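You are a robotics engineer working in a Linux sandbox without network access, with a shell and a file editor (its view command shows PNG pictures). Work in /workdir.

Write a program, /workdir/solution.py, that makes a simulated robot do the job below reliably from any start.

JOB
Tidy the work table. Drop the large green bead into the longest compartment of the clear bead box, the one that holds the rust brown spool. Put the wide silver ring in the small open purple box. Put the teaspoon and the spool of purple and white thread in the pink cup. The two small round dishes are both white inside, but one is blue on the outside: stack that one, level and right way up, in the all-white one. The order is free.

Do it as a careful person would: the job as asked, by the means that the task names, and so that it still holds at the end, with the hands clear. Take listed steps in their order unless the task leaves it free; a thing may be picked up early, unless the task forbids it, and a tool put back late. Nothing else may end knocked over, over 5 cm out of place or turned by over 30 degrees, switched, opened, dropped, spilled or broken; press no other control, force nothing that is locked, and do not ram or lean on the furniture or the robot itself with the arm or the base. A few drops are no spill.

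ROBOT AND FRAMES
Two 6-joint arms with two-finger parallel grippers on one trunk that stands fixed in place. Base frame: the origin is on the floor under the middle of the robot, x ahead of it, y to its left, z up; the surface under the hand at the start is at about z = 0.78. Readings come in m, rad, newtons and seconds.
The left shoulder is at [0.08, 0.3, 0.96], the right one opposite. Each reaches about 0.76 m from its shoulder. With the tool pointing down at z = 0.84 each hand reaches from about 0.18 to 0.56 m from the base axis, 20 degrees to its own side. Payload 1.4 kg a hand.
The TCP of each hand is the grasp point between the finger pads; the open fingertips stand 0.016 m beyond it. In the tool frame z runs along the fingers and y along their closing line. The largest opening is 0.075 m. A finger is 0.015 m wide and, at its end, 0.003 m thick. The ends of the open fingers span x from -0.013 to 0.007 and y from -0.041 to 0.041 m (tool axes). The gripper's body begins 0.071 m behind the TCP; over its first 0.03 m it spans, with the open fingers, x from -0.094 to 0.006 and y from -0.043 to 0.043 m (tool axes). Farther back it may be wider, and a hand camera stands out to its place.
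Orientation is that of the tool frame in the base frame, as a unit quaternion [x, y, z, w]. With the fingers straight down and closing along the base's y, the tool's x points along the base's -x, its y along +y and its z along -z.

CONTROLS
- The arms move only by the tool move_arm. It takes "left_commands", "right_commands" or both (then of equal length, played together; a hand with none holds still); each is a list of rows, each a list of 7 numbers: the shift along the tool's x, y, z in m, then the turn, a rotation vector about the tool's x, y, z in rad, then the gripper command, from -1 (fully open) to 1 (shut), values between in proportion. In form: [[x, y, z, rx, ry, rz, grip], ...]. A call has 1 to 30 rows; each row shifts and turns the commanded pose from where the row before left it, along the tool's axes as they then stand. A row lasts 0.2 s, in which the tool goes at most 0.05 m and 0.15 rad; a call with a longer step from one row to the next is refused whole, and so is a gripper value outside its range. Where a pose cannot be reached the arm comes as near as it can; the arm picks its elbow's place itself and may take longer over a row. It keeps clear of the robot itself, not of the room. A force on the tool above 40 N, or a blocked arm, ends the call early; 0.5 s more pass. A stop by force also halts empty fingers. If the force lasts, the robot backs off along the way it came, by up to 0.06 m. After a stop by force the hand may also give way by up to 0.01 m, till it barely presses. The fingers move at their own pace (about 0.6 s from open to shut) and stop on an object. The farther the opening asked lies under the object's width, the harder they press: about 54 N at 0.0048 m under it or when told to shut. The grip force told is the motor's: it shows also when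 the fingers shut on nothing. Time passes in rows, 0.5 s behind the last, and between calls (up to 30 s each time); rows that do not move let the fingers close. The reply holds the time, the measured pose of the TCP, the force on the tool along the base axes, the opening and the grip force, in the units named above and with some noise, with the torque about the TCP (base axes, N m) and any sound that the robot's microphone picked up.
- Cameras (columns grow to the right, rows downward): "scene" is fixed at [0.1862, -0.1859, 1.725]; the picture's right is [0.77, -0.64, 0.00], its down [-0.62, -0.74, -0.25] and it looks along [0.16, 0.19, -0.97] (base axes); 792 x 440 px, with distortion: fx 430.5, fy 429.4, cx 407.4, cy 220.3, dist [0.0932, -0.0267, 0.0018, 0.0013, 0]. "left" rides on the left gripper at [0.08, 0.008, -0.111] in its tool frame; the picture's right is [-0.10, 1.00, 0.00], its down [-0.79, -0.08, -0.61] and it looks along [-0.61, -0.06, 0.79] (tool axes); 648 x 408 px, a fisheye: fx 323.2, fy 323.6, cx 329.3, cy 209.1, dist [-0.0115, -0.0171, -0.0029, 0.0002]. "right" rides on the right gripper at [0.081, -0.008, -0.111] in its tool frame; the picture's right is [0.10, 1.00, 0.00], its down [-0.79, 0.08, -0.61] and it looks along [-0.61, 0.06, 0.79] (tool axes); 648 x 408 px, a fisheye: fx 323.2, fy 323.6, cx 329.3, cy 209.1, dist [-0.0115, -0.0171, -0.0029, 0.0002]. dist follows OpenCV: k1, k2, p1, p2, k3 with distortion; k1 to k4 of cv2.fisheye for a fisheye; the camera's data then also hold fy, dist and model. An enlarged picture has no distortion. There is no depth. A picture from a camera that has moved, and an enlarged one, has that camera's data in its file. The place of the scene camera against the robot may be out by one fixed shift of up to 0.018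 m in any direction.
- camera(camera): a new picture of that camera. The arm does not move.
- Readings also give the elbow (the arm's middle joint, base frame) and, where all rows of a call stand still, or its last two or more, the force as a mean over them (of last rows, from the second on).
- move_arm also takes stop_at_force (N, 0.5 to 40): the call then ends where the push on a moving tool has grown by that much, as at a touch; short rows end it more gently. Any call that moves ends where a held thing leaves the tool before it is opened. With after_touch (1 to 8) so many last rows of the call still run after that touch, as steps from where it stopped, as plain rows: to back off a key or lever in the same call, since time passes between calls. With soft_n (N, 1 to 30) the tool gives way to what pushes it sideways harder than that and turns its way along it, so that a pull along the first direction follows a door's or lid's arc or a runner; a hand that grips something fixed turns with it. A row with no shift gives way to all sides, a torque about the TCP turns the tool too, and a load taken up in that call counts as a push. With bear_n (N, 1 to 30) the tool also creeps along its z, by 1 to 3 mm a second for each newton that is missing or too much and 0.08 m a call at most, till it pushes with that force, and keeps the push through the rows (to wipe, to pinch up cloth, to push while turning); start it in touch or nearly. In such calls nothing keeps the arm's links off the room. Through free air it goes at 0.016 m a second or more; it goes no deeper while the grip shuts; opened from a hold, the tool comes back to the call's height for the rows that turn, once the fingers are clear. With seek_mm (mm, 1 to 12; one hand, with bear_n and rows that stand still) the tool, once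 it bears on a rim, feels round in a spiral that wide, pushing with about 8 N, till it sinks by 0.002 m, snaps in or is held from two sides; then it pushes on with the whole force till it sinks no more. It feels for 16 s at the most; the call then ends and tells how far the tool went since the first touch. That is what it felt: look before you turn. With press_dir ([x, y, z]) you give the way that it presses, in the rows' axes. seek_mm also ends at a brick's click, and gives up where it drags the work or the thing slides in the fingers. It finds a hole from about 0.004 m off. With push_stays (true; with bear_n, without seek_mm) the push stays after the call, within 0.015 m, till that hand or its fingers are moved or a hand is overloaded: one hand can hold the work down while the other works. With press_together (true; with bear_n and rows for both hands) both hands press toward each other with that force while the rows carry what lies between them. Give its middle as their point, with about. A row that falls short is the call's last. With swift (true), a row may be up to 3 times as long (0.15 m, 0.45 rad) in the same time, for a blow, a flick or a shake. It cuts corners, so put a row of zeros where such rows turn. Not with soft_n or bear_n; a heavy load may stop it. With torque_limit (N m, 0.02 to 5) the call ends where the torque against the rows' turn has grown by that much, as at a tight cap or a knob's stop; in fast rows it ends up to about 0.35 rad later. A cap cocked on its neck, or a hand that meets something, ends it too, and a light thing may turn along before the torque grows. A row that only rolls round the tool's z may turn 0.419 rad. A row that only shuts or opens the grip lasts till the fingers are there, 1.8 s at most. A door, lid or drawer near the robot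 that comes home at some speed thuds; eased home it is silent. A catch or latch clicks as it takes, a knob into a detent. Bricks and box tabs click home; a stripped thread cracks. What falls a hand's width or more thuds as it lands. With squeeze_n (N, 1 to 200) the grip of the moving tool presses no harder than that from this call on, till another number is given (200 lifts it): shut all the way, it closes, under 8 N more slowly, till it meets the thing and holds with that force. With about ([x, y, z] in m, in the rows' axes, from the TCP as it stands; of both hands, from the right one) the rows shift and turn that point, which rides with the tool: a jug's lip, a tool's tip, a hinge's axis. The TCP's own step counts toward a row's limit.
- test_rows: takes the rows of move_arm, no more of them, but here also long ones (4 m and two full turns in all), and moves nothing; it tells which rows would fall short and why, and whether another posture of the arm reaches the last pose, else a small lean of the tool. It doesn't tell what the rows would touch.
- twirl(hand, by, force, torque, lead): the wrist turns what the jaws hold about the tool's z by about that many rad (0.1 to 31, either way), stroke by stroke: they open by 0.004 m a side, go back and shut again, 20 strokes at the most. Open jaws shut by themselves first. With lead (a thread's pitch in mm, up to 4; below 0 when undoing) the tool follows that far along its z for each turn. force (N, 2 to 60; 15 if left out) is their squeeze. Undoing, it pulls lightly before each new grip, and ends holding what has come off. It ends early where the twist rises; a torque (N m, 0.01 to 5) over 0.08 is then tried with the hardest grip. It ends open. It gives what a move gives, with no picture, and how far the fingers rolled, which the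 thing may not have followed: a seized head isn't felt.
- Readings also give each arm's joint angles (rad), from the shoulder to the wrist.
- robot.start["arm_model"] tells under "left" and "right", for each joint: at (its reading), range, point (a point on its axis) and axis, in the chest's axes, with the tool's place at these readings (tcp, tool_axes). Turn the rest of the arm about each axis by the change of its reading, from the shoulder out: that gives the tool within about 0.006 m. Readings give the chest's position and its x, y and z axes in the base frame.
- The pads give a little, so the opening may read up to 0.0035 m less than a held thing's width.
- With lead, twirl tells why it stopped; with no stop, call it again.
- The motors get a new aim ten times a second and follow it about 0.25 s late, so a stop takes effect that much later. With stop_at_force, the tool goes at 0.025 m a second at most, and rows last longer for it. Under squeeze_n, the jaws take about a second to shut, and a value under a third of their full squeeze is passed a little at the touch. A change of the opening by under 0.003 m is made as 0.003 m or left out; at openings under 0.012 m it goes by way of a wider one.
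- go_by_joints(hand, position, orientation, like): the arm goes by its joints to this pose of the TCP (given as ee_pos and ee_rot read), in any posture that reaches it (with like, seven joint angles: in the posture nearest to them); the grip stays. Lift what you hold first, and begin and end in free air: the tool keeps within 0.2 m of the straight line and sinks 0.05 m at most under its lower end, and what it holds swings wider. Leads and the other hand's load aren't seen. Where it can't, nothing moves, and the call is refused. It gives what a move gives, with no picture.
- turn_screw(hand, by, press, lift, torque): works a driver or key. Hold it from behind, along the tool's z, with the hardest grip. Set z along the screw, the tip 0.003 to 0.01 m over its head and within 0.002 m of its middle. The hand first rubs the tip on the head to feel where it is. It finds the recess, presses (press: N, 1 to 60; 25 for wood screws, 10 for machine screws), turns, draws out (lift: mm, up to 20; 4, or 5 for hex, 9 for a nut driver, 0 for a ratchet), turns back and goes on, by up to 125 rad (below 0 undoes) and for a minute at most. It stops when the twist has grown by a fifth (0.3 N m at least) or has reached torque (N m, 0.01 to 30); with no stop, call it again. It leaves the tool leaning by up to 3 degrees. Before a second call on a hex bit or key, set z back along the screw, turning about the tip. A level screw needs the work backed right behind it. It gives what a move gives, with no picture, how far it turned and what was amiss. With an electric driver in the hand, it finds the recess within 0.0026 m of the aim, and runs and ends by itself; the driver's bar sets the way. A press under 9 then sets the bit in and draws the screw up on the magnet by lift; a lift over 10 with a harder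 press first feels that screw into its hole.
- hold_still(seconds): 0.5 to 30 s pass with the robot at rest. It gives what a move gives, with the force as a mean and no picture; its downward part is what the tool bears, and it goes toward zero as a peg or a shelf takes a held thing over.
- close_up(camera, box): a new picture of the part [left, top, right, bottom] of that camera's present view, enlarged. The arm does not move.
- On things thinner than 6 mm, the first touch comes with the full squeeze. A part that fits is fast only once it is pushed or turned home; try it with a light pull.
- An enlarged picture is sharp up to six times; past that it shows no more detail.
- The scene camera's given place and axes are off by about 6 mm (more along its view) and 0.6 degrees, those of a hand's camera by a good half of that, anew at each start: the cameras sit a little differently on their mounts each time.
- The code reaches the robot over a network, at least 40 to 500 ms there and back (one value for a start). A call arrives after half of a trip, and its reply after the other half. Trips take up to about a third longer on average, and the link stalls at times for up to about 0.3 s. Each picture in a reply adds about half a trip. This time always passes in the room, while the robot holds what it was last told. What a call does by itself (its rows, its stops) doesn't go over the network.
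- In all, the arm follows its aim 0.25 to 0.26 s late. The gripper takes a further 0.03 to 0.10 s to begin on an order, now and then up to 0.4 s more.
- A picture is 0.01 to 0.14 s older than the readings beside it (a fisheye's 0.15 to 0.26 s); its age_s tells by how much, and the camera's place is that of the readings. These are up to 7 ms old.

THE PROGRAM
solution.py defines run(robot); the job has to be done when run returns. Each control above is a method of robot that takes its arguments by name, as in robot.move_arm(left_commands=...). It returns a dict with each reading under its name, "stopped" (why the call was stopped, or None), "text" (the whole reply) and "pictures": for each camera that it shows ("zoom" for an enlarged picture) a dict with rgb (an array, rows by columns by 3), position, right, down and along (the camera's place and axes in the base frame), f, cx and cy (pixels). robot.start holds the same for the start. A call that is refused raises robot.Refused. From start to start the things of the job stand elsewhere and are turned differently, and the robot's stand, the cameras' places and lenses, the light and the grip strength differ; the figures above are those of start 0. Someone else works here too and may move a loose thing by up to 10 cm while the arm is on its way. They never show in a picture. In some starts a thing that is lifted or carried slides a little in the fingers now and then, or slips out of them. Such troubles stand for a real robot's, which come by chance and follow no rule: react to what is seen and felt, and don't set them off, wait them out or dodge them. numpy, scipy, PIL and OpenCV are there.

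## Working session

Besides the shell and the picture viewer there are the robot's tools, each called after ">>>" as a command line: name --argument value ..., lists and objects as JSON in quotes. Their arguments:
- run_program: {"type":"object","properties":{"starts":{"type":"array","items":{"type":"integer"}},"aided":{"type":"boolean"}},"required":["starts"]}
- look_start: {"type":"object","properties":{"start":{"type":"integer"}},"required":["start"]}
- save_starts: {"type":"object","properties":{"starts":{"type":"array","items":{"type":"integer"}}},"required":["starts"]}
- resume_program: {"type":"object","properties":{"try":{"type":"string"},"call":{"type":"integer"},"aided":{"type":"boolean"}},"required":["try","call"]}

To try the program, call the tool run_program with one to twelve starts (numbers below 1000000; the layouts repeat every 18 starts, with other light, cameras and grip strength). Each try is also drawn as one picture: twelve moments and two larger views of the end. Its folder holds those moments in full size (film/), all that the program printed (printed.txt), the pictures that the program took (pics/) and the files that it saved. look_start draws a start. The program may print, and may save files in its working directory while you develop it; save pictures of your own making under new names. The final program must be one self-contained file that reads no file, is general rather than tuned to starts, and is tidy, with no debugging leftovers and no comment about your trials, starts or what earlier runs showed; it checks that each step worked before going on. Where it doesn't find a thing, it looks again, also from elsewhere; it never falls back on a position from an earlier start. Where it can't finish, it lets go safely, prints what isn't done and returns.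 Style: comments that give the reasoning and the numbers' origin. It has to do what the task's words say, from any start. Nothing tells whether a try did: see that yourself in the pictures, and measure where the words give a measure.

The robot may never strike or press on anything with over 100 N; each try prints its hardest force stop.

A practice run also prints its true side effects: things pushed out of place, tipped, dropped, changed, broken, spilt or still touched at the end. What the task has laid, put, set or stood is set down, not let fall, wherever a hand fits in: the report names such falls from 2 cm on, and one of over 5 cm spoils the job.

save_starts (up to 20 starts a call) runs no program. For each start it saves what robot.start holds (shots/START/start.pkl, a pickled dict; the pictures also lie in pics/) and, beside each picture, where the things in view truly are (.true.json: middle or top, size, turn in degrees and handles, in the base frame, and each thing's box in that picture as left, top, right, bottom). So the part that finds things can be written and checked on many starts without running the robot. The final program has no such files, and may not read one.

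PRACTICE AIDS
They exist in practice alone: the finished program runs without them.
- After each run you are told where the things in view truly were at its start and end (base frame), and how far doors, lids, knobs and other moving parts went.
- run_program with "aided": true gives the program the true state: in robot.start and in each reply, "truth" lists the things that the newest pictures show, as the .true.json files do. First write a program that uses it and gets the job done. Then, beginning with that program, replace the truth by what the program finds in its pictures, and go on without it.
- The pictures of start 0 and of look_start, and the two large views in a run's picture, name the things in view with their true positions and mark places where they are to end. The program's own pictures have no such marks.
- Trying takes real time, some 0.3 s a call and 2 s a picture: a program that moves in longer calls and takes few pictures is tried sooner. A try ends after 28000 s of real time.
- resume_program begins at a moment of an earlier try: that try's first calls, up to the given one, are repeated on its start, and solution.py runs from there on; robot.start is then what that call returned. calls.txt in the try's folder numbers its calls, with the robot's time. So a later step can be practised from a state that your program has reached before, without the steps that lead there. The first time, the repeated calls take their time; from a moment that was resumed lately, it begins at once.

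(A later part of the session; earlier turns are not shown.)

>>> run_program --starts '[202,203,204,205,206,207]'

```text
start 202: the program ran to its end; ended at 531 s after 268 calls; force stops 0; side effects: none; picture: runs/032_start202/film.png
truly, at the start (base frame, m): large green ceramic bead middle [0.376, 0.097, 0.787], turned 56.0 degrees; long cell of the bead box top [0.66, 0.1, 0.786], turned -90.0 degrees; wide silver ring middle [0.336, 0.225, 0.783], turned -59.0 degrees; flat bracelet box middle [0.419, 0.222, 0.793], turned -177.0 degrees; bead spoon middle [0.286, 0.058, 0.787], turned 58.0 degrees; weighing cup middle [0.449, -0.061, 0.818], turned -78.0 degrees; spool of purple and white waxed thread middle [0.296, -0.082, 0.799], turned -116.0 degrees; dish for finished pieces middle [0.658, -0.185, 0.814], turned -90.0 degrees; trinket dish middle [0.336, -0.27, 0.792], turned 107.0 degrees; bead scale tare button middle [0.554, -0.24, 0.803], slid to -0.0 (shut 0.0, open 0.002); silver flower link middle [0.609, 0.199, 0.789], turned -114.0 degrees; silver flower link middle [0.608, 0.185, 0.787], turned -48.0 degrees; silver flower link middle [0.622, 0.206, 0.788], turned -42.0 degrees; silver flower link middle [0.619, 0.195, 0.788], turned -70.0 degrees; ultrasonic cleaner middle [0.666, -0.39, 0.833], turned -90.0 degrees; bead scale middle [0.64, -0.185, 0.793], turned -90.0 degrees
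truly, at the end (base frame, m): large green ceramic bead middle [0.665, -0.002, 0.795], turned 81.0 degrees; long cell of the bead box top [0.66, 0.1, 0.786], turned -90.0 degrees; wide silver ring middle [0.421, 0.221, 0.786], turned 135.0 degrees; flat bracelet box middle [0.419, 0.222, 0.793], turned -177.0 degrees; bead spoon middle [0.481, -0.08, 0.85], turned 143.0 degrees; weighing cup middle [0.449, -0.061, 0.818], turned -78.0 degrees; spool of purple and white waxed thread middle [0.444, -0.058, 0.829], turned 153.0 degrees; dish for finished pieces middle [0.336, -0.265, 0.803], turned -33.0 degrees; trinket dish middle [0.336, -0.27, 0.792], turned 108.0 degrees; brass bangle middle [0.38, 0.7, 0.784], turned -90.0 degrees; lid middle [0.565, -0.54, 0.874], turned -90.0 degrees; lid middle [0.565, -0.635, 0.874], turned -90.0 degrees; jar of wooden beads middle [0.565, -0.54, 0.829], turned -90.0 degrees; jar of turquoise glass beads middle [0.565, -0.635, 0.829], turned -90.0 degrees; start key of the UV lamp middle [0.615, 0.525, 0.869], slid to -0.0 (shut 0.0, open 0.002); start key of the ultrasonic cleaner middle [0.583, -0.39, 0.831], slid to -0.0 (shut 0.0, open 0.002)
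truly, parts that move: bead scale tare button slides from 0 (shut) to 2 (open) mm: -0 at the start, -0 to -0 on the way, -0 at the end; lid of the ultrasonic cleaner turns from 0 (shut) to 102 (open) degrees: -0 at the start, -0 to -0 on the way, -0 at the end; start key of the ultrasonic cleaner slides from 0 (shut) to 2 (open) mm: -0 at the start, -0 to -0 on the way, -0 at the end; start key of the UV lamp slides from 0 (shut) to 2 (open) mm: -0 at the start, -0 to -0 on the way, -0 at the end; tray of the UV lamp slides from 0 (shut) to 92 (open) mm: 0 at the start, 0 to 0 on the way, 0 at the end
Setback with the bead: the bead is not where it was.
The bead is in the bead box.
The ring is in the purple box.
The blue dish is in the white dish.
The spool is in the cup.
The spoon is in the cup.

start 203: the program ran to its end; ended at 472 s after 297 calls; force stops 0; side effects: none; picture: runs/032_start203/film.png
truly, at the start (base frame, m): large green ceramic bead middle [0.539, 0.157, 0.787], turned 3.0 degrees; long cell of the bead box top [0.71, 0.15, 0.786], turned -90.0 degrees; wide silver ring middle [0.537, 0.288, 0.783], turned 168.0 degrees; flat bracelet box middle [0.38, 0.332, 0.793], turned 102.0 degrees; bead spoon middle [0.393, 0.09, 0.787], turned -43.0 degrees; weighing cup middle [0.496, -0.07, 0.818], turned 136.0 degrees; spool of purple and white waxed thread middle [0.351, -0.159, 0.799], turned 84.0 degrees; dish for finished pieces middle [0.708, -0.135, 0.814], turned -90.0 degrees; trinket dish middle [0.526, -0.332, 0.792], turned -110.0 degrees; start key of the ultrasonic cleaner middle [0.633, -0.34, 0.831], slid to -0.0 (shut 0.0, open 0.002); bead scale tare button middle [0.604, -0.19, 0.803], slid to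 -0.0 (shut 0.0, open 0.002); silver flower link middle [0.659, 0.249, 0.789], turned -114.0 degrees; silver flower link middle [0.658, 0.235, 0.787], turned -48.0 degrees; lid middle [0.615, -0.49, 0.874], turned -90.0 degrees; jar of wooden beads middle [0.615, -0.49, 0.829], turned -90.0 degrees; ultrasonic cleaner middle [0.716, -0.34, 0.833], turned -90.0 degrees
truly, at the end (base frame, m): large green ceramic bead middle [0.715, 0.09, 0.793], turned 62.0 degrees; long cell of the bead box top [0.71, 0.15, 0.786], turned -90.0 degrees; wide silver ring middle [0.382, 0.33, 0.786], turned 2.0 degrees; flat bracelet box middle [0.38, 0.332, 0.793], turned 102.0 degrees; bead spoon middle [0.481, -0.104, 0.85], turned 45.0 degrees; weighing cup middle [0.496, -0.07, 0.818], turned 136.0 degrees; spool of purple and white waxed thread middle [0.497, -0.065, 0.829], turned 68.0 degrees; dish for finished pieces middle [0.527, -0.332, 0.803], turned -101.0 degrees; trinket dish middle [0.526, -0.332, 0.792], turned -110.0 degrees; brass bangle middle [0.43, 0.75, 0.784], turned -90.0 degrees; lid middle [0.615, -0.49, 0.874], turned -90.0 degrees; lid middle [0.615, -0.585, 0.874], turned -90.0 degrees; jar of wooden beads middle [0.615, -0.49, 0.829], turned -90.0 degrees; jar of turquoise glass beads middle [0.615, -0.585, 0.829], turned -90.0 degrees; start key of the UV lamp middle [0.665, 0.575, 0.869], slid to -0.0 (shut 0.0, open 0.002); start key of the ultrasonic cleaner middle [0.633, -0.34, 0.831], slid to -0.0 (shut 0.0, open 0.002)
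truly, parts that move: start key of the ultrasonic cleaner slides from 0 (shut) to 2 (open) mm: -0 at the start, -0 to -0 on the way, -0 at the end; bead scale tare button slides from 0 (shut) to 2 (open) mm: -0 at the start, -0 to -0 on the way, -0 at the end; lid of the ultrasonic cleaner turns from 0 (shut) to 102 (open) degrees: -0 at the start, -0 to -0 on the way, -0 at the end; start key of the UV lamp slides from 0 (shut) to 2 (open) mm: -0 at the start, -0 to -0 on the way, -0 at the end; tray of the UV lamp slides from 0 (shut) to 92 (open) mm: 0 at the start, 0 to 0 on the way, 0 at the end
Setback with the spoon: the spoon is not where it was.
The bead is in the bead box.
The ring is in the purple box.
The blue dish is in the white dish.
The spool is in the cup.
The spoon is in the cup.

start 204: the program ran to its end; ended at 410 s after 255 calls; force stops 0; side effects: none; picture: runs/032_start204/film.png
truly, at the start (base frame, m): large green ceramic bead middle [0.5, 0.172, 0.787], turned 150.0 degrees; long cell of the bead box top [0.66, 0.1, 0.786], turned -90.0 degrees; wide silver ring middle [0.435, 0.302, 0.783], turned -149.0 degrees; flat bracelet box middle [0.379, 0.181, 0.793], turned 6.0 degrees; bead spoon middle [0.326, -0.028, 0.787], turned -121.0 degrees; weighing cup middle [0.462, -0.042, 0.818], turned -172.0 degrees; spool of purple and white waxed thread middle [0.344, -0.196, 0.799], turned -16.0 degrees; dish for finished pieces middle [0.658, -0.185, 0.814], turned -90.0 degrees; trinket dish middle [0.344, -0.365, 0.792], turned -89.0 degrees; bead scale tare button middle [0.554, -0.24, 0.803], slid to -0.0 (shut 0.0, open 0.002); start key of the ultrasonic cleaner middle [0.583, -0.39, 0.831], slid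 to -0.0 (shut 0.0, open 0.002); silver flower link middle [0.609, 0.199, 0.789], turned -114.0 degrees; silver flower link middle [0.608, 0.185, 0.787], turned -48.0 degrees; silver flower link middle [0.622, 0.206, 0.788], turned -42.0 degrees; silver flower link middle [0.619, 0.195, 0.788], turned -70.0 degrees; ultrasonic cleaner middle [0.666, -0.39, 0.833], turned -90.0 degrees
truly, at the end (base frame, m): large green ceramic bead middle [0.655, 0.039, 0.795], turned -84.0 degrees; long cell of the bead box top [0.66, 0.1, 0.786], turned -90.0 degrees; wide silver ring middle [0.379, 0.176, 0.786], turned 30.0 degrees; flat bracelet box middle [0.379, 0.181, 0.793], turned 6.0 degrees; bead spoon middle [0.48, -0.065, 0.853], turned 127.0 degrees; weighing cup middle [0.462, -0.042, 0.818], turned -172.0 degrees; spool of purple and white waxed thread middle [0.46, -0.041, 0.829], turned -58.0 degrees; dish for finished pieces middle [0.343, -0.366, 0.803], turned 161.0 degrees; trinket dish middle [0.345, -0.362, 0.792], turned -90.0 degrees; brass bangle middle [0.38, 0.7, 0.784], turned -90.0 degrees; lid middle [0.565, -0.54, 0.874], turned -90.0 degrees; lid middle [0.565, -0.635, 0.874], turned -90.0 degrees; jar of wooden beads middle [0.565, -0.54, 0.829], turned -90.0 degrees; jar of turquoise glass beads middle [0.565, -0.635, 0.829], turned -90.0 degrees; start key of the UV lamp middle [0.615, 0.525, 0.869], slid to -0.0 (shut 0.0, open 0.002); start key of the ultrasonic cleaner middle [0.583, -0.39, 0.831], slid to -0.0 (shut 0.0, open 0.002)
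truly, parts that move: bead scale tare button slides from 0 (shut) to 2 (open) mm: -0 at the start, -0 to -0 on the way, -0 at the end; start key of the ultrasonic cleaner slides from 0 (shut) to 2 (open) mm: -0 at the start, -0 to -0 on the way, -0 at the end; lid of the ultrasonic cleaner turns from 0 (shut) to 102 (open) degrees: -0 at the start, -0 to -0 on the way, -0 at the end; start key of the UV lamp slides from 0 (shut) to 2 (open) mm: -0 at the start, -0 to -0 on the way, -0 at the end; tray of the UV lamp slides from 0 (shut) to 92 (open) mm: 0 at the start, 0 to 0 on the way, 0 at the end
The bead is in the bead box.
The ring is in the purple box.
The blue dish is in the white dish.
The spool is in the cup.
The spoon is in the cup.

start 205: the program ran to its end; ended at 448 s after 261 calls; force stops 0; side effects: none; picture: runs/032_start205/film.png
truly, at the start (base frame, m): large green ceramic bead middle [0.592, 0.144, 0.787], turned 160.0 degrees; long cell of the bead box top [0.76, 0.2, 0.786], turned -90.0 degrees; wide silver ring middle [0.515, 0.29, 0.783], turned 28.0 degrees; flat bracelet box middle [0.5, 0.206, 0.793], turned 108.0 degrees; bead spoon middle [0.364, 0.226, 0.787], turned 94.0 degrees; weighing cup middle [0.423, 0.039, 0.818], turned 104.0 degrees; spool of purple and white waxed thread middle [0.537, -0.048, 0.799], turned -37.0 degrees; dish for finished pieces middle [0.758, -0.085, 0.814], turned -90.0 degrees; trinket dish middle [0.497, -0.232, 0.792], turned 66.0 degrees; start key of the ultrasonic cleaner middle [0.683, -0.29, 0.831], slid to -0.0 (shut 0.0, open 0.002); lid middle [0.665, -0.44, 0.874], turned -90.0 degrees; jar of wooden beads middle [0.665, -0.44, 0.829], turned -90.0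 degrees; bead scale tare button middle [0.654, -0.14, 0.803], slid to -0.0 (shut 0.0, open 0.002); silver flower link middle [0.709, 0.299, 0.789], turned -114.0 degrees; silver flower link middle [0.708, 0.285, 0.787], turned -48.0 degrees; silver flower link middle [0.719, 0.295, 0.788], turned -70.0 degrees
truly, at the end (base frame, m): large green ceramic bead middle [0.75, 0.123, 0.795], turned -164.0 degrees; long cell of the bead box top [0.76, 0.2, 0.786], turned -90.0 degrees; wide silver ring middle [0.5, 0.204, 0.786], turned -153.0 degrees; flat bracelet box middle [0.5, 0.206, 0.793], turned 108.0 degrees; bead spoon middle [0.458, 0.031, 0.852], turned 159.0 degrees; weighing cup middle [0.427, 0.041, 0.818], turned 104.0 degrees; spool of purple and white waxed thread middle [0.423, 0.037, 0.829], turned 133.0 degrees; dish for finished pieces middle [0.502, -0.233, 0.803], turned -106.0 degrees; trinket dish middle [0.497, -0.232, 0.792], turned 66.0 degrees; brass bangle middle [0.48, 0.8, 0.784], turned -90.0 degrees; lid middle [0.665, -0.535, 0.874], turned -90.0 degrees; lid middle [0.665, -0.44, 0.874], turned -90.0 degrees; jar of turquoise glass beads middle [0.665, -0.535, 0.829], turned -90.0 degrees; jar of wooden beads middle [0.665, -0.44, 0.829], turned -90.0 degrees
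truly, parts that move: start key of the ultrasonic cleaner slides from 0 (shut) to 2 (open) mm: -0 at the start, -0 to -0 on the way, -0 at the end; bead scale tare button slides from 0 (shut) to 2 (open) mm: -0 at the start, -0 to -0 on the way, -0 at the end; lid of the ultrasonic cleaner turns from 0 (shut) to 102 (open) degrees: -0 at the start, -0 to -0 on the way, -0 at the end
The bead is in the bead box.
The ring is in the purple box.
The blue dish is in the white dish.
The spool is in the cup.
The spoon is in the cup.

start 206: the program ran to its end; ended at 461 s after 275 calls; force stops 0; side effects: none; picture: runs/032_start206/film.png
truly, at the start (base frame, m): large green ceramic bead middle [0.456, 0.15, 0.787], turned -104.0 degrees; long cell of the bead box top [0.71, 0.05, 0.786], turned -90.0 degrees; wide silver ring middle [0.449, 0.286, 0.783], turned 88.0 degrees; flat bracelet box middle [0.366, 0.165, 0.793], turned -30.0 degrees; bead spoon middle [0.454, -0.008, 0.787], turned -157.0 degrees; weighing cup middle [0.455, -0.184, 0.818], turned -174.0 degrees; spool of purple and white waxed thread middle [0.318, -0.095, 0.799], turned -86.0 degrees; dish for finished pieces middle [0.708, -0.235, 0.814], turned -90.0 degrees; trinket dish middle [0.452, -0.351, 0.792], turned 107.0 degrees; bead scale tare button middle [0.604, -0.29, 0.803], slid to -0.0 (shut 0.0, open 0.002); start key of the ultrasonic cleaner middle [0.633, -0.44, 0.831], slid to -0.0 (shut 0.0, open 0.002); bead scale middle [0.69, -0.235, 0.793], turned -90.0 degrees; silver flower link middle [0.659, 0.149, 0.789], turned -114.0 degrees; start key of the UV lamp middle [0.665, 0.475, 0.869], slid to -0.0 (shut 0.0, open 0.002); silver flower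 link middle [0.658, 0.135, 0.787], turned -48.0 degrees; silver flower link middle [0.672, 0.156, 0.788], turned -42.0 degrees
truly, at the end (base frame, m): large green ceramic bead middle [0.699, -0.043, 0.795], turned 67.0 degrees; long cell of the bead box top [0.71, 0.05, 0.786], turned -90.0 degrees; wide silver ring middle [0.367, 0.168, 0.786], turned 59.0 degrees; flat bracelet box middle [0.366, 0.165, 0.793], turned -30.0 degrees; bead spoon middle [0.471, -0.217, 0.85], turned 115.0 degrees; weighing cup middle [0.455, -0.184, 0.818], turned -174.0 degrees; spool of purple and white waxed thread middle [0.451, -0.178, 0.829], turned -71.0 degrees; dish for finished pieces middle [0.455, -0.353, 0.803], turned -112.0 degrees; trinket dish middle [0.451, -0.351, 0.792], turned 108.0 degrees; jar of wooden beads middle [0.615, -0.59, 0.829], turned -90.0 degrees; lid middle [0.615, -0.685, 0.874], turned -90.0 degrees; start key of the ultrasonic cleaner middle [0.633, -0.44, 0.831], slid to -0.0 (shut 0.0, open 0.002); jar of turquoise glass beads middle [0.615, -0.685, 0.829], turned -90.0 degrees
truly, parts that move: bead scale tare button slides from 0 (shut) to 2 (open) mm: -0 at the start, -0 to -0 on the way, -0 at the end; start key of the ultrasonic cleaner slides from 0 (shut) to 2 (open) mm: -0 at the start, -0 to -0 on the way, -0 at the end; start key of the UV lamp slides from 0 (shut) to 2 (open) mm: -0 at the start, -0 to -0 on the way, -0 at the end; lid of the ultrasonic cleaner turns from 0 (shut) to 102 (open) degrees: -0 at the start, -0 to -0 on the way, -0 at the end; tray of the UV lamp slides from 0 (shut) to 92 (open) mm: 0 at the start, 0 to 0 on the way, 0 at the end
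The bead is in the bead box.
The ring is in the purple box.
The blue dish is in the white dish.
The spool is in the cup.
The spoon is in the cup.

start 207: the program ran to its end; ended at 626 s after 378 calls; force stops 0; side effects: none; picture: runs/032_start207/film.png
truly, at the start (base frame, m): large green ceramic bead middle [0.529, 0.307, 0.787], turned -86.0 degrees; long cell of the bead box top [0.71, 0.15, 0.786], turned -90.0 degrees; wide silver ring middle [0.485, 0.303, 0.783], turned 1.0 degrees; flat bracelet box middle [0.42, 0.218, 0.793], turned 0.0 degrees; bead spoon middle [0.361, 0.089, 0.787], turned 31.0 degrees; weighing cup middle [0.488, -0.044, 0.818], turned -72.0 degrees; spool of purple and white waxed thread middle [0.372, -0.094, 0.799], turned 100.0 degrees; dish for finished pieces middle [0.708, -0.135, 0.814], turned -90.0 degrees; trinket dish middle [0.425, -0.241, 0.792], turned -44.0 degrees; start key of the ultrasonic cleaner middle [0.633, -0.34, 0.831], slid to -0.0 (shut 0.0, open 0.002); bead scale tare button middle [0.604, -0.19, 0.803], slid to -0.0 (shut 0.0, open 0.002); brass bangle middle [0.43, 0.75, 0.784], turned -90.0 degrees; lid middle [0.615, -0.49, 0.874], turned -90.0 degrees; jar of wooden beads middle [0.615, -0.49, 0.829], turned -90.0 degrees; ultrasonic cleaner middle [0.716, -0.34, 0.833], turned -90.0 degrees; lid of the ultrasonic cleaner middle [0.729, -0.34, 0.89], turned to -0.0 degrees (shut 0.0, open 102.0)
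truly, at the end (base frame, m): large green ceramic bead middle [0.702, 0.096, 0.795], turned 60.0 degrees; long cell of the bead box top [0.71, 0.15, 0.786], turned -90.0 degrees; wide silver ring middle [0.42, 0.215, 0.786], turned 180.0 degrees; flat bracelet box middle [0.42, 0.218, 0.793], turned 0.0 degrees; bead spoon middle [0.51, -0.07, 0.851], turned 116.0 degrees; weighing cup middle [0.488, -0.044, 0.818], turned -73.0 degrees; spool of purple and white waxed thread middle [0.486, -0.042, 0.829], turned 179.0 degrees; dish for finished pieces middle [0.424, -0.241, 0.803], turned -64.0 degrees; trinket dish middle [0.425, -0.241, 0.792], turned -43.0 degrees; lid middle [0.615, -0.49, 0.874], turned -90.0 degrees; lid middle [0.615, -0.585, 0.874], turned -90.0 degrees; jar of wooden beads middle [0.615, -0.49, 0.829], turned -90.0 degrees; jar of turquoise glass beads middle [0.615, -0.585, 0.829], turned -90.0 degrees
truly, parts that move: start key of the ultrasonic cleaner slides from 0 (shut) to 2 (open) mm: -0 at the start, -0 to -0 on the way, -0 at the end; bead scale tare button slides from 0 (shut) to 2 (open) mm: -0 at the start, -0 to -0 on the way, -0 at the end; lid of the ultrasonic cleaner turns from 0 (shut) to 102 (open) degrees: -0 at the start, -0 to -0 on the way, -0 at the end; start key of the UV lamp slides from 0 (shut) to 2 (open) mm: -0 at the start, -0 to -0 on the way, -0 at the end
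Setback with the spool: the spool is not where it was.
Setback with the spool: the left arm was stopped: stopped in row 10 (left hand): the held thing left the tool; the commanded pose is now the measured one.
Setback with the spoon: the left arm was stopped: stopped in row 8 (left hand): the held thing left the tool; the commanded pose is now the measured one.
Setback with the spoon: the spoon is not where it was.
The bead is in the bead box.
The ring is in the purple box.
The blue dish is in the white dish.
The spool is in the cup.
The spoon is in the cup.
```

View /workdir/runs/032_start207/film.png

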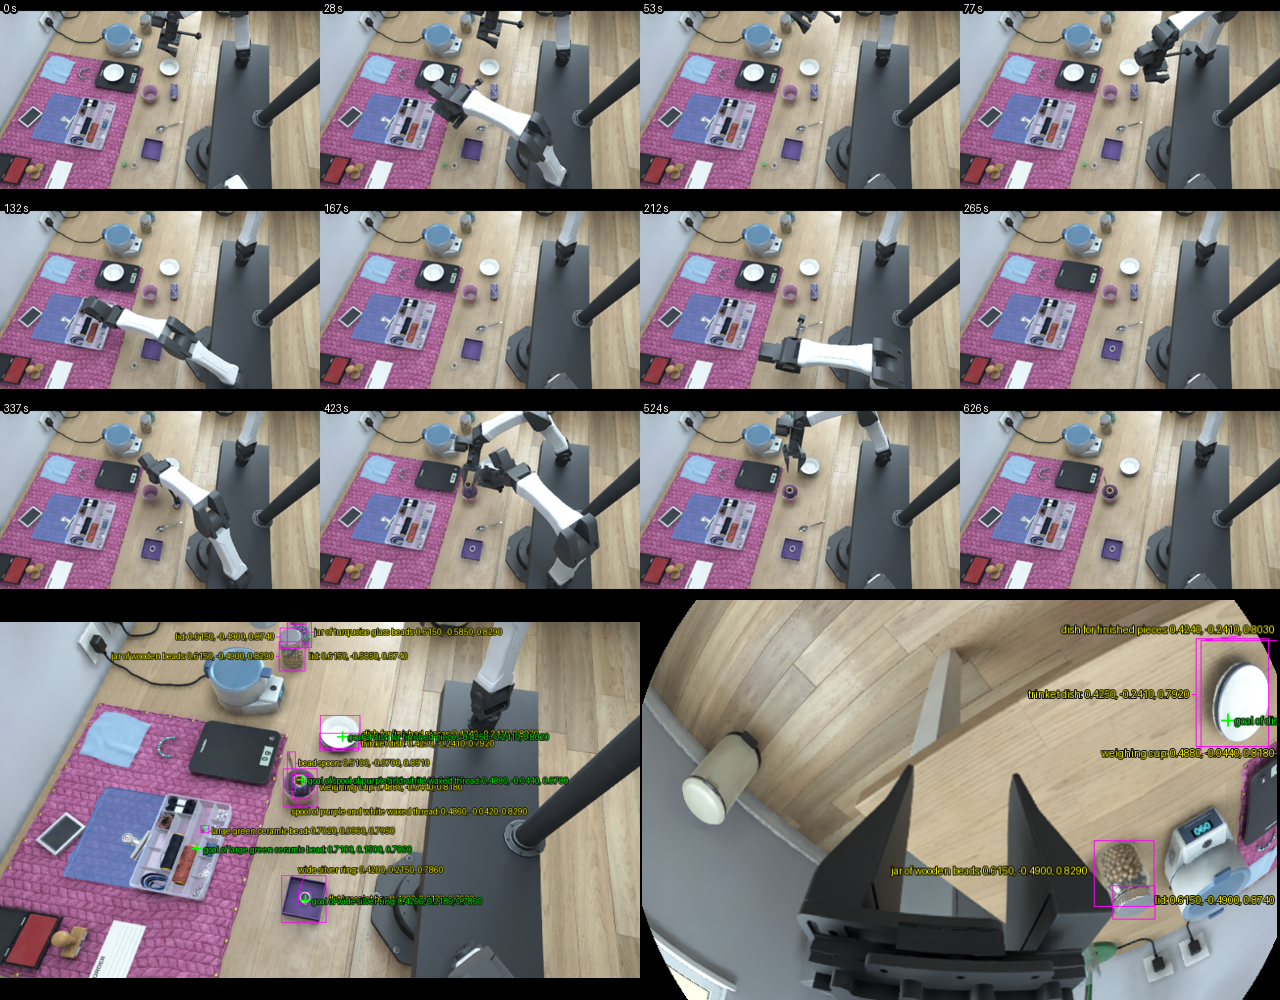

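```bash
cd /workdir && ls runs/032_start207 runs/032_start207/film && cat runs/032_start207/printed.txt
```

```text
runs/032_start207:
calls.txt
film
film.png
pics
printed.txt
solution.py

runs/032_start207/film:
00_0s.png
01_28s.png
02_53s.png
03_77s.png
04_132s.png
05_167s.png
06_212s.png
07_265s.png
08_337s.png
09_423s.png
10_524s.png
11_626s.png
Setback with the spool: the spool is not where it was.
Setback with the spool: the left arm was stopped: stopped in row 10 (left hand): the held thing left the tool; the commanded pose is now the measured one.
Setback with the spoon: the left arm was stopped: stopped in row 8 (left hand): the held thing left the tool; the commanded pose is now the measured one.
Setback with the spoon: the spoon is not where it was.
The bead is in the bead box.
The ring is in the purple box.
The blue dish is in the white dish.
The spool is in the cup.
The spoon is in the cup.
```

>>> run_program --starts '[208,209,210,211,212,213]'

```text
start 208: the program ran to its end; ended at 463 s after 271 calls; force stops 0; side effects: none; picture: runs/033_start208/film.png
truly, at the start (base frame, m): large green ceramic bead middle [0.442, 0.18, 0.787], turned -60.0 degrees; long cell of the bead box top [0.71, 0.05, 0.786], turned -90.0 degrees; wide silver ring middle [0.403, 0.137, 0.783], turned 86.0 degrees; flat bracelet box middle [0.501, 0.07, 0.793], turned 99.0 degrees; bead spoon middle [0.342, -0.063, 0.787], turned 59.0 degrees; weighing cup middle [0.507, -0.152, 0.818], turned -177.0 degrees; spool of purple and white waxed thread middle [0.35, -0.205, 0.799], turned 20.0 degrees; dish for finished pieces middle [0.708, -0.235, 0.814], turned -90.0 degrees; trinket dish middle [0.471, -0.345, 0.792], turned 98.0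 degrees; bead scale tare button middle [0.604, -0.29, 0.803], slid to -0.0 (shut 0.0, open 0.002); start key of the ultrasonic cleaner middle [0.633, -0.44, 0.831], slid to -0.0 (shut 0.0, open 0.002); bead scale middle [0.69, -0.235, 0.793], turned -90.0 degrees; silver flower link middle [0.661, 0.157, 0.787], turned -10.0 degrees; start key of the UV lamp middle [0.665, 0.475, 0.869], slid to -0.0 (shut 0.0, open 0.002); silver flower link middle [0.659, 0.149, 0.789], turned -114.0 degrees; silver flower link middle [0.658, 0.135, 0.787], turned -48.0 degrees
truly, at the end (base frame, m): large green ceramic bead middle [0.706, -0.051, 0.795], turned -109.0 degrees; long cell of the bead box top [0.71, 0.05, 0.786], turned -90.0 degrees; wide silver ring middle [0.506, 0.069, 0.786], turned -174.0 degrees; flat bracelet box middle [0.501, 0.07, 0.793], turned 99.0 degrees; bead spoon middle [0.5, -0.183, 0.853], turned 66.0 degrees; weighing cup middle [0.507, -0.153, 0.818], turned -177.0 degrees; spool of purple and white waxed thread middle [0.506, -0.15, 0.829], turned -137.0 degrees; dish for finished pieces middle [0.475, -0.346, 0.803], turned -99.0 degrees; trinket dish middle [0.471, -0.345, 0.792], turned 98.0 degrees; brass bangle middle [0.43, 0.65, 0.784], turned -90.0 degrees; lid middle [0.615, -0.59, 0.874], turned -90.0 degrees; jar of wooden beads middle [0.615, -0.59, 0.829], turned -90.0 degrees; lid middle [0.615, -0.685, 0.874], turned -90.0 degrees; start key of the ultrasonic cleaner middle [0.633, -0.44, 0.831], slid to -0.0 (shut 0.0, open 0.002); mould of pink resin gel middle [0.605, 0.65, 0.788], turned -90.0 degrees; jar of turquoise glass beads middle [0.615, -0.685, 0.829], turned -90.0 degrees
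truly, parts that move: bead scale tare button slides from 0 (shut) to 2 (open) mm: -0 at the start, -0 to -0 on the way, -0 at the end; start key of the ultrasonic cleaner slides from 0 (shut) to 2 (open) mm: -0 at the start, -0 to -0 on the way, -0 at the end; start key of the UV lamp slides from 0 (shut) to 2 (open) mm: -0 at the start, -0 to -0 on the way, -0 at the end; lid of the ultrasonic cleaner turns from 0 (shut) to 102 (open) degrees: -0 at the start, -0 to -0 on the way, -0 at the end
Setback with the bead: the bead is not where it was.
The bead is in the bead box.
The ring is in the purple box.
The blue dish is in the white dish.
The spool is in the cup.
The spoon is in the cup.

start 209: the program ran to its end; ended at 479 s after 286 calls; force stops 0; side effects: none; picture: runs/033_start209/film.png
truly, at the start (base frame, m): large green ceramic bead middle [0.435, 0.18, 0.787], turned 103.0 degrees; long cell of the bead box top [0.66, 0.15, 0.786], turned -90.0 degrees; wide silver ring middle [0.332, 0.35, 0.783], turned -69.0 degrees; flat bracelet box middle [0.282, 0.105, 0.793], turned -178.0 degrees; bead spoon middle [0.442, 0.049, 0.787], turned 130.0 degrees; weighing cup middle [0.412, -0.141, 0.818], turned 150.0 degrees; spool of purple and white waxed thread middle [0.296, -0.067, 0.799], turned 179.0 degrees; dish for finished pieces middle [0.658, -0.135, 0.814], turned -90.0 degrees; trinket dish middle [0.413, -0.305, 0.792], turned -87.0 degrees; start key of the ultrasonic cleaner middle [0.583, -0.34, 0.831], slid to -0.0 (shut 0.0, open 0.002); bead scale tare button middle [0.554, -0.19, 0.803], slid to -0.0 (shut 0.0, open 0.002); silver flower link middle [0.609, 0.249, 0.789], turned -114.0 degrees; silver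 flower link middle [0.608, 0.235, 0.787], turned -48.0 degrees; silver flower link middle [0.622, 0.256, 0.788], turned -42.0 degrees; lid middle [0.565, -0.49, 0.874], turned -90.0 degrees; jar of wooden beads middle [0.565, -0.49, 0.829], turned -90.0 degrees
truly, at the end (base frame, m): large green ceramic bead middle [0.669, 0.092, 0.793], turned -167.0 degrees; long cell of the bead box top [0.66, 0.15, 0.786], turned -90.0 degrees; wide silver ring middle [0.281, 0.107, 0.786], turned -69.0 degrees; flat bracelet box middle [0.282, 0.105, 0.793], turned -178.0 degrees; bead spoon middle [0.446, -0.147, 0.852], turned -178.0 degrees; weighing cup middle [0.413, -0.146, 0.818], turned 149.0 degrees; spool of purple and white waxed thread middle [0.411, -0.143, 0.829], turned -11.0 degrees; dish for finished pieces middle [0.411, -0.306, 0.803], turned -112.0 degrees; trinket dish middle [0.406, -0.304, 0.792], turned -83.0 degrees; lid middle [0.565, -0.49, 0.874], turned -90.0 degrees; brass bangle middle [0.38, 0.75, 0.784], turned -90.0 degrees; lid middle [0.565, -0.585, 0.874], turned -90.0 degrees; jar of wooden beads middle [0.565, -0.49, 0.829], turned -90.0 degrees; jar of turquoise glass beads middle [0.565, -0.585, 0.829], turned -90.0 degrees; start key of the UV lamp middle [0.615, 0.575, 0.869], slid to -0.0 (shut 0.0, open 0.002); start key of the ultrasonic cleaner middle [0.583, -0.34, 0.831], slid to -0.0 (shut 0.0, open 0.002)
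truly, parts that move: start key of the ultrasonic cleaner slides from 0 (shut) to 2 (open) mm: -0 at the start, -0 to -0 on the way, -0 at the end; bead scale tare button slides from 0 (shut) to 2 (open) mm: -0 at the start, -0 to -0 on the way, -0 at the end; lid of the ultrasonic cleaner turns from 0 (shut) to 102 (open) degrees: -0 at the start, -0 to -0 on the way, -0 at the end; start key of the UV lamp slides from 0 (shut) to 2 (open) mm: -0 at the start, -0 to -0 on the way, -0 at the end; tray of the UV lamp slides from 0 (shut) to 92 (open) mm: 0 at the start, 0 to 0 on the way, 0 at the end
Setback with the spool: something is in the way to the spool.
The bead is in the bead box.
The ring is in the purple box.
The blue dish is in the white dish.
The spool is in the cup.
The spoon is in the cup.

start 210: the program ran to its end; ended at 458 s after 267 calls; force stops 0; side effects: none; picture: runs/033_start210/film.png
truly, at the start (base frame, m): large green ceramic bead middle [0.451, 0.171, 0.787], turned -69.0 degrees; long cell of the bead box top [0.61, 0.1, 0.786], turned -90.0 degrees; wide silver ring middle [0.323, 0.247, 0.783], turned -140.0 degrees; flat bracelet box middle [0.355, 0.168, 0.793], turned 62.0 degrees; bead spoon middle [0.372, 0.057, 0.787], turned -171.0 degrees; weighing cup middle [0.407, -0.092, 0.818], turned -142.0 degrees; spool of purple and white waxed thread middle [0.279, -0.033, 0.799], turned 144.0 degrees; dish for finished pieces middle [0.608, -0.185, 0.814], turned -90.0 degrees; trinket dish middle [0.369, -0.382, 0.792], turned 109.0 degrees; bead scale tare button middle [0.504, -0.24, 0.803], slid to -0.0 (shut 0.0, open 0.002); start key of the ultrasonic cleaner middle [0.533, -0.39,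 0.831], slid to -0.0 (shut 0.0, open 0.002); silver flower link middle [0.561, 0.207, 0.787], turned -10.0 degrees; silver flower link middle [0.559, 0.199, 0.789], turned -114.0 degrees; silver flower link middle [0.572, 0.206, 0.788], turned -42.0 degrees; silver flower link middle [0.558, 0.185, 0.787], turned -48.0 degrees; silver flower link middle [0.569, 0.195, 0.788], turned -70.0 degrees
truly, at the end (base frame, m): large green ceramic bead middle [0.614, 0.042, 0.793], turned 15.0 degrees; long cell of the bead box top [0.61, 0.1, 0.786], turned -90.0 degrees; wide silver ring middle [0.356, 0.169, 0.786], turned 161.0 degrees; flat bracelet box middle [0.355, 0.168, 0.793], turned 62.0 degrees; bead spoon middle [0.434, -0.11, 0.852], turned 142.0 degrees; weighing cup middle [0.407, -0.092, 0.818], turned -143.0 degrees; spool of purple and white waxed thread middle [0.403, -0.09, 0.829], turned -164.0 degrees; dish for finished pieces middle [0.368, -0.382, 0.803], turned -50.0 degrees; trinket dish middle [0.369, -0.382, 0.792], turned 108.0 degrees; lid middle [0.515, -0.54, 0.874], turned -90.0 degrees; lid middle [0.515, -0.635, 0.874], turned -90.0 degrees; jar of wooden beads middle [0.515, -0.54, 0.829], turned -90.0 degrees; start key of the UV lamp middle [0.565, 0.525, 0.869], slid to -0.0 (shut 0.0, open 0.002); jar of turquoise glass beads middle [0.515, -0.635, 0.829], turned -90.0 degrees; start key of the ultrasonic cleaner middle [0.533, -0.39, 0.831], slid to -0.0 (shut 0.0, open 0.002); tray of the UV lamp middle [0.565, 0.565, 0.802], slid to 0.0 (shut 0.0, open 0.092)
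truly, parts that move: bead scale tare button slides from 0 (shut) to 2 (open) mm: -0 at the start, -0 to -0 on the way, -0 at the end; start key of the ultrasonic cleaner slides from 0 (shut) to 2 (open) mm: -0 at the start, -0 to -0 on the way, -0 at the end; lid of the ultrasonic cleaner turns from 0 (shut) to 102 (open) degrees: -0 at the start, -0 to -0 on the way, -0 at the end; start key of the UV lamp slides from 0 (shut) to 2 (open) mm: -0 at the start, -0 to -0 on the way, -0 at the end; tray of the UV lamp slides from 0 (shut) to 92 (open) mm: 0 at the start, 0 to 0 on the way, 0 at the end
The bead is in the bead box.
The ring is in the purple box.
The blue dish is in the white dish.
The spool is in the cup.
The spoon is in the cup.

start 211: the program ran to its end; ended at 485 s after 257 calls; force stops 0; side effects: none; picture: runs/033_start211/film.png
truly, at the start (base frame, m): large green ceramic bead middle [0.592, 0.038, 0.787], turned 128.0 degrees; long cell of the bead box top [0.76, 0.1, 0.786], turned -90.0 degrees; wide silver ring middle [0.583, 0.325, 0.783], turned 5.0 degrees; flat bracelet box middle [0.433, 0.162, 0.793], turned 172.0 degrees; bead spoon middle [0.436, 0.055, 0.787], turned -20.0 degrees; weighing cup middle [0.494, -0.125, 0.818], turned -9.0 degrees; spool of purple and white waxed thread middle [0.399, -0.017, 0.799], turned -176.0 degrees; dish for finished pieces middle [0.758, -0.185, 0.814], turned -90.0 degrees; trinket dish middle [0.463, -0.292, 0.792], turned -112.0 degrees; bead scale tare button middle [0.654, -0.24, 0.803], slid to -0.0 (shut 0.0, open 0.002); start key of the ultrasonic cleaner middle [0.683, -0.39, 0.831], slid to -0.0 (shut 0.0, open 0.002); silver flower link middle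 [0.709, 0.199, 0.789], turned -114.0 degrees; silver flower link middle [0.708, 0.185, 0.787], turned -48.0 degrees; silver flower link middle [0.722, 0.206, 0.788], turned -42.0 degrees; lid middle [0.665, -0.54, 0.874], turned -90.0 degrees; jar of wooden beads middle [0.665, -0.54, 0.829], turned -90.0 degrees
truly, at the end (base frame, m): large green ceramic bead middle [0.77, 0.086, 0.795], turned -12.0 degrees; long cell of the bead box top [0.76, 0.1, 0.786], turned -90.0 degrees; wide silver ring middle [0.43, 0.162, 0.786], turned -13.0 degrees; flat bracelet box middle [0.433, 0.162, 0.793], turned 171.0 degrees; bead spoon middle [0.505, -0.09, 0.85], turned -101.0 degrees; weighing cup middle [0.494, -0.125, 0.818], turned -9.0 degrees; spool of purple and white waxed thread middle [0.492, -0.129, 0.829], turned 168.0 degrees; dish for finished pieces middle [0.467, -0.291, 0.803], turned -85.0 degrees; trinket dish middle [0.463, -0.292, 0.792], turned -112.0 degrees; brass bangle middle [0.48, 0.7, 0.784], turned -90.0 degrees; lid middle [0.665, -0.54, 0.874], turned -90.0 degrees; lid middle [0.665, -0.635, 0.874], turned -90.0 degrees; jar of wooden beads middle [0.665, -0.54, 0.829], turned -90.0 degrees
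truly, parts that move: bead scale tare button slides from 0 (shut) to 2 (open) mm: -0 at the start, -0 to -0 on the way, -0 at the end; start key of the ultrasonic cleaner slides from 0 (shut) to 2 (open) mm: -0 at the start, -0 to -0 on the way, -0 at the end; start key of the UV lamp slides from 0 (shut) to 2 (open) mm: -0 at the start, -0 to -0 on the way, -0 at the end; lid of the ultrasonic cleaner turns from 0 (shut) to 102 (open) degrees: -0 at the start, -0 to -0 on the way, -0 at the end; tray of the UV lamp slides from 0 (shut) to 92 (open) mm: 0 at the start, 0 to 0 on the way, 0 at the end
The bead is in the bead box.
The ring is in the purple box.
The blue dish is in the white dish.
The spool is in the cup.
The spoon is in the cup.

start 212: the program ran to its end; ended at 461 s after 260 calls; force stops 0; side effects: none; picture: runs/033_start212/film.png
truly, at the start (base frame, m): large green ceramic bead middle [0.487, 0.258, 0.787], turned 49.0 degrees; long cell of the bead box top [0.71, 0.1, 0.786], turned -90.0 degrees; wide silver ring middle [0.481, 0.342, 0.783], turned -96.0 degrees; flat bracelet box middle [0.368, 0.238, 0.793], turned -141.0 degrees; bead spoon middle [0.333, 0.055, 0.787], turned -116.0 degrees; weighing cup middle [0.504, -0.018, 0.818], turned 162.0 degrees; spool of purple and white waxed thread middle [0.342, -0.162, 0.799], turned -157.0 degrees; dish for finished pieces middle [0.708, -0.185, 0.814], turned -90.0 degrees; trinket dish middle [0.41, -0.343, 0.792], turned -133.0 degrees; bead scale tare button middle [0.604, -0.24, 0.803], slid to -0.0 (shut 0.0, open 0.002); start key of the ultrasonic cleaner middle [0.633, -0.39, 0.831], slid to -0.0 (shut 0.0, open 0.002); silver flower link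 middle [0.659, 0.199, 0.789], turned -114.0 degrees; silver flower link middle [0.658, 0.185, 0.787], turned -48.0 degrees; silver flower link middle [0.672, 0.206, 0.788], turned -42.0 degrees; silver flower link middle [0.669, 0.195, 0.788], turned -70.0 degrees; lid middle [0.615, -0.54, 0.874], turned -90.0 degrees
truly, at the end (base frame, m): large green ceramic bead middle [0.719, 0.052, 0.795], turned -100.0 degrees; long cell of the bead box top [0.71, 0.1, 0.786], turned -90.0 degrees; wide silver ring middle [0.365, 0.236, 0.786], turned 45.0 degrees; flat bracelet box middle [0.368, 0.238, 0.793], turned -141.0 degrees; bead spoon middle [0.5, -0.049, 0.853], turned 76.0 degrees; weighing cup middle [0.504, -0.018, 0.818], turned 162.0 degrees; spool of purple and white waxed thread middle [0.505, -0.016, 0.829], turned 71.0 degrees; dish for finished pieces middle [0.41, -0.346, 0.803], turned -178.0 degrees; trinket dish middle [0.41, -0.342, 0.792], turned -133.0 degrees; brass bangle middle [0.43, 0.7, 0.784], turned -90.0 degrees; lid middle [0.615, -0.54, 0.874], turned -90.0 degrees; lid middle [0.615, -0.635, 0.874], turned -90.0 degrees; jar of wooden beads middle [0.615, -0.54, 0.829], turned -90.0 degrees; jar of turquoise glass beads middle [0.615, -0.635, 0.829], turned -90.0 degrees; start key of the ultrasonic cleaner middle [0.633, -0.39, 0.831], slid to -0.0 (shut 0.0, open 0.002); start key of the UV lamp middle [0.665, 0.525, 0.869], slid to -0.0 (shut 0.0, open 0.002)
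truly, parts that move: bead scale tare button slides from 0 (shut) to 2 (open) mm: -0 at the start, -0 to -0 on the way, -0 at the end; start key of the ultrasonic cleaner slides from 0 (shut) to 2 (open) mm: -0 at the start, -0 to -0 on the way, -0 at the end; lid of the ultrasonic cleaner turns from 0 (shut) to 102 (open) degrees: -0 at the start, -0 to -0 on the way, -0 at the end; start key of the UV lamp slides from 0 (shut) to 2 (open) mm: -0 at the start, -0 to -0 on the way, -0 at the end; tray of the UV lamp slides from 0 (shut) to 92 (open) mm: 0 at the start, 0 to 0 on the way, 0 at the end
The bead is in the bead box.
The ring is in the purple box.
The blue dish is in the white dish.
The spool is in the cup.
The spoon is in the cup.

start 213: the program ran to its end; ended at 422 s after 255 calls; force stops 0; side effects: none; picture: runs/033_start213/film.png
truly, at the start (base frame, m): large green ceramic bead middle [0.514, 0.074, 0.787], turned -24.0 degrees; long cell of the bead box top [0.71, 0.1, 0.786], turned -90.0 degrees; wide silver ring middle [0.378, 0.309, 0.783], turned 52.0 degrees; flat bracelet box middle [0.395, 0.224, 0.793], turned 94.0 degrees; bead spoon middle [0.47, 0.104, 0.787], turned -90.0 degrees; weighing cup middle [0.386, 0.006, 0.818], turned 154.0 degrees; spool of purple and white waxed thread middle [0.423, -0.129, 0.799], turned 178.0 degrees; dish for finished pieces middle [0.708, -0.185, 0.814], turned -90.0 degrees; trinket dish middle [0.374, -0.335, 0.792], turned 14.0 degrees; bead scale tare button middle [0.604, -0.24, 0.803], slid to -0.0 (shut 0.0, open 0.002); start key of the ultrasonic cleaner middle [0.633, -0.39, 0.831], slid to -0.0 (shut 0.0, open 0.002); silver flower link middle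 [0.659, 0.199, 0.789], turned -114.0 degrees; silver flower link middle [0.658, 0.185, 0.787], turned -48.0 degrees; silver flower link middle [0.672, 0.206, 0.788], turned -42.0 degrees; silver flower link middle [0.669, 0.195, 0.788], turned -70.0 degrees; lid middle [0.615, -0.54, 0.874], turned -90.0 degrees
truly, at the end (base frame, m): large green ceramic bead middle [0.711, 0.023, 0.795], turned -27.0 degrees; long cell of the bead box top [0.71, 0.1, 0.786], turned -90.0 degrees; wide silver ring middle [0.394, 0.225, 0.786], turned 54.0 degrees; flat bracelet box middle [0.395, 0.224, 0.793], turned 94.0 degrees; bead spoon middle [0.38, -0.03, 0.85], turned 92.0 degrees; weighing cup middle [0.386, 0.006, 0.818], turned 154.0 degrees; spool of purple and white waxed thread middle [0.389, 0.01, 0.829], turned 152.0 degrees; dish for finished pieces middle [0.374, -0.339, 0.803], turned -164.0 degrees; trinket dish middle [0.374, -0.335, 0.792], turned 14.0 degrees; brass bangle middle [0.43, 0.7, 0.784], turned -90.0 degrees; lid middle [0.615, -0.54, 0.874], turned -90.0 degrees; lid middle [0.615, -0.635, 0.874], turned -90.0 degrees; jar of wooden beads middle [0.615, -0.54, 0.829], turned -90.0 degrees; jar of turquoise glass beads middle [0.615, -0.635, 0.829], turned -90.0 degrees; start key of the UV lamp middle [0.665, 0.525, 0.869], slid to -0.0 (shut 0.0, open 0.002); mould of pink resin gel middle [0.605, 0.7, 0.788], turned -90.0 degrees
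truly, parts that move: bead scale tare button slides from 0 (shut) to 2 (open) mm: -0 at the start, -0 to -0 on the way, -0 at the end; start key of the ultrasonic cleaner slides from 0 (shut) to 2 (open) mm: -0 at the start, -0 to -0 on the way, -0 at the end; lid of the ultrasonic cleaner turns from 0 (shut) to 102 (open) degrees: -0 at the start, -0 to -0 on the way, -0 at the end; start key of the UV lamp slides from 0 (shut) to 2 (open) mm: -0 at the start, -0 to -0 on the way, -0 at the end
The bead is in the bead box.
The ring is in the purple box.
The blue dish is in the white dish.
The spool is in the cup.
The spoon is in the cup.
```

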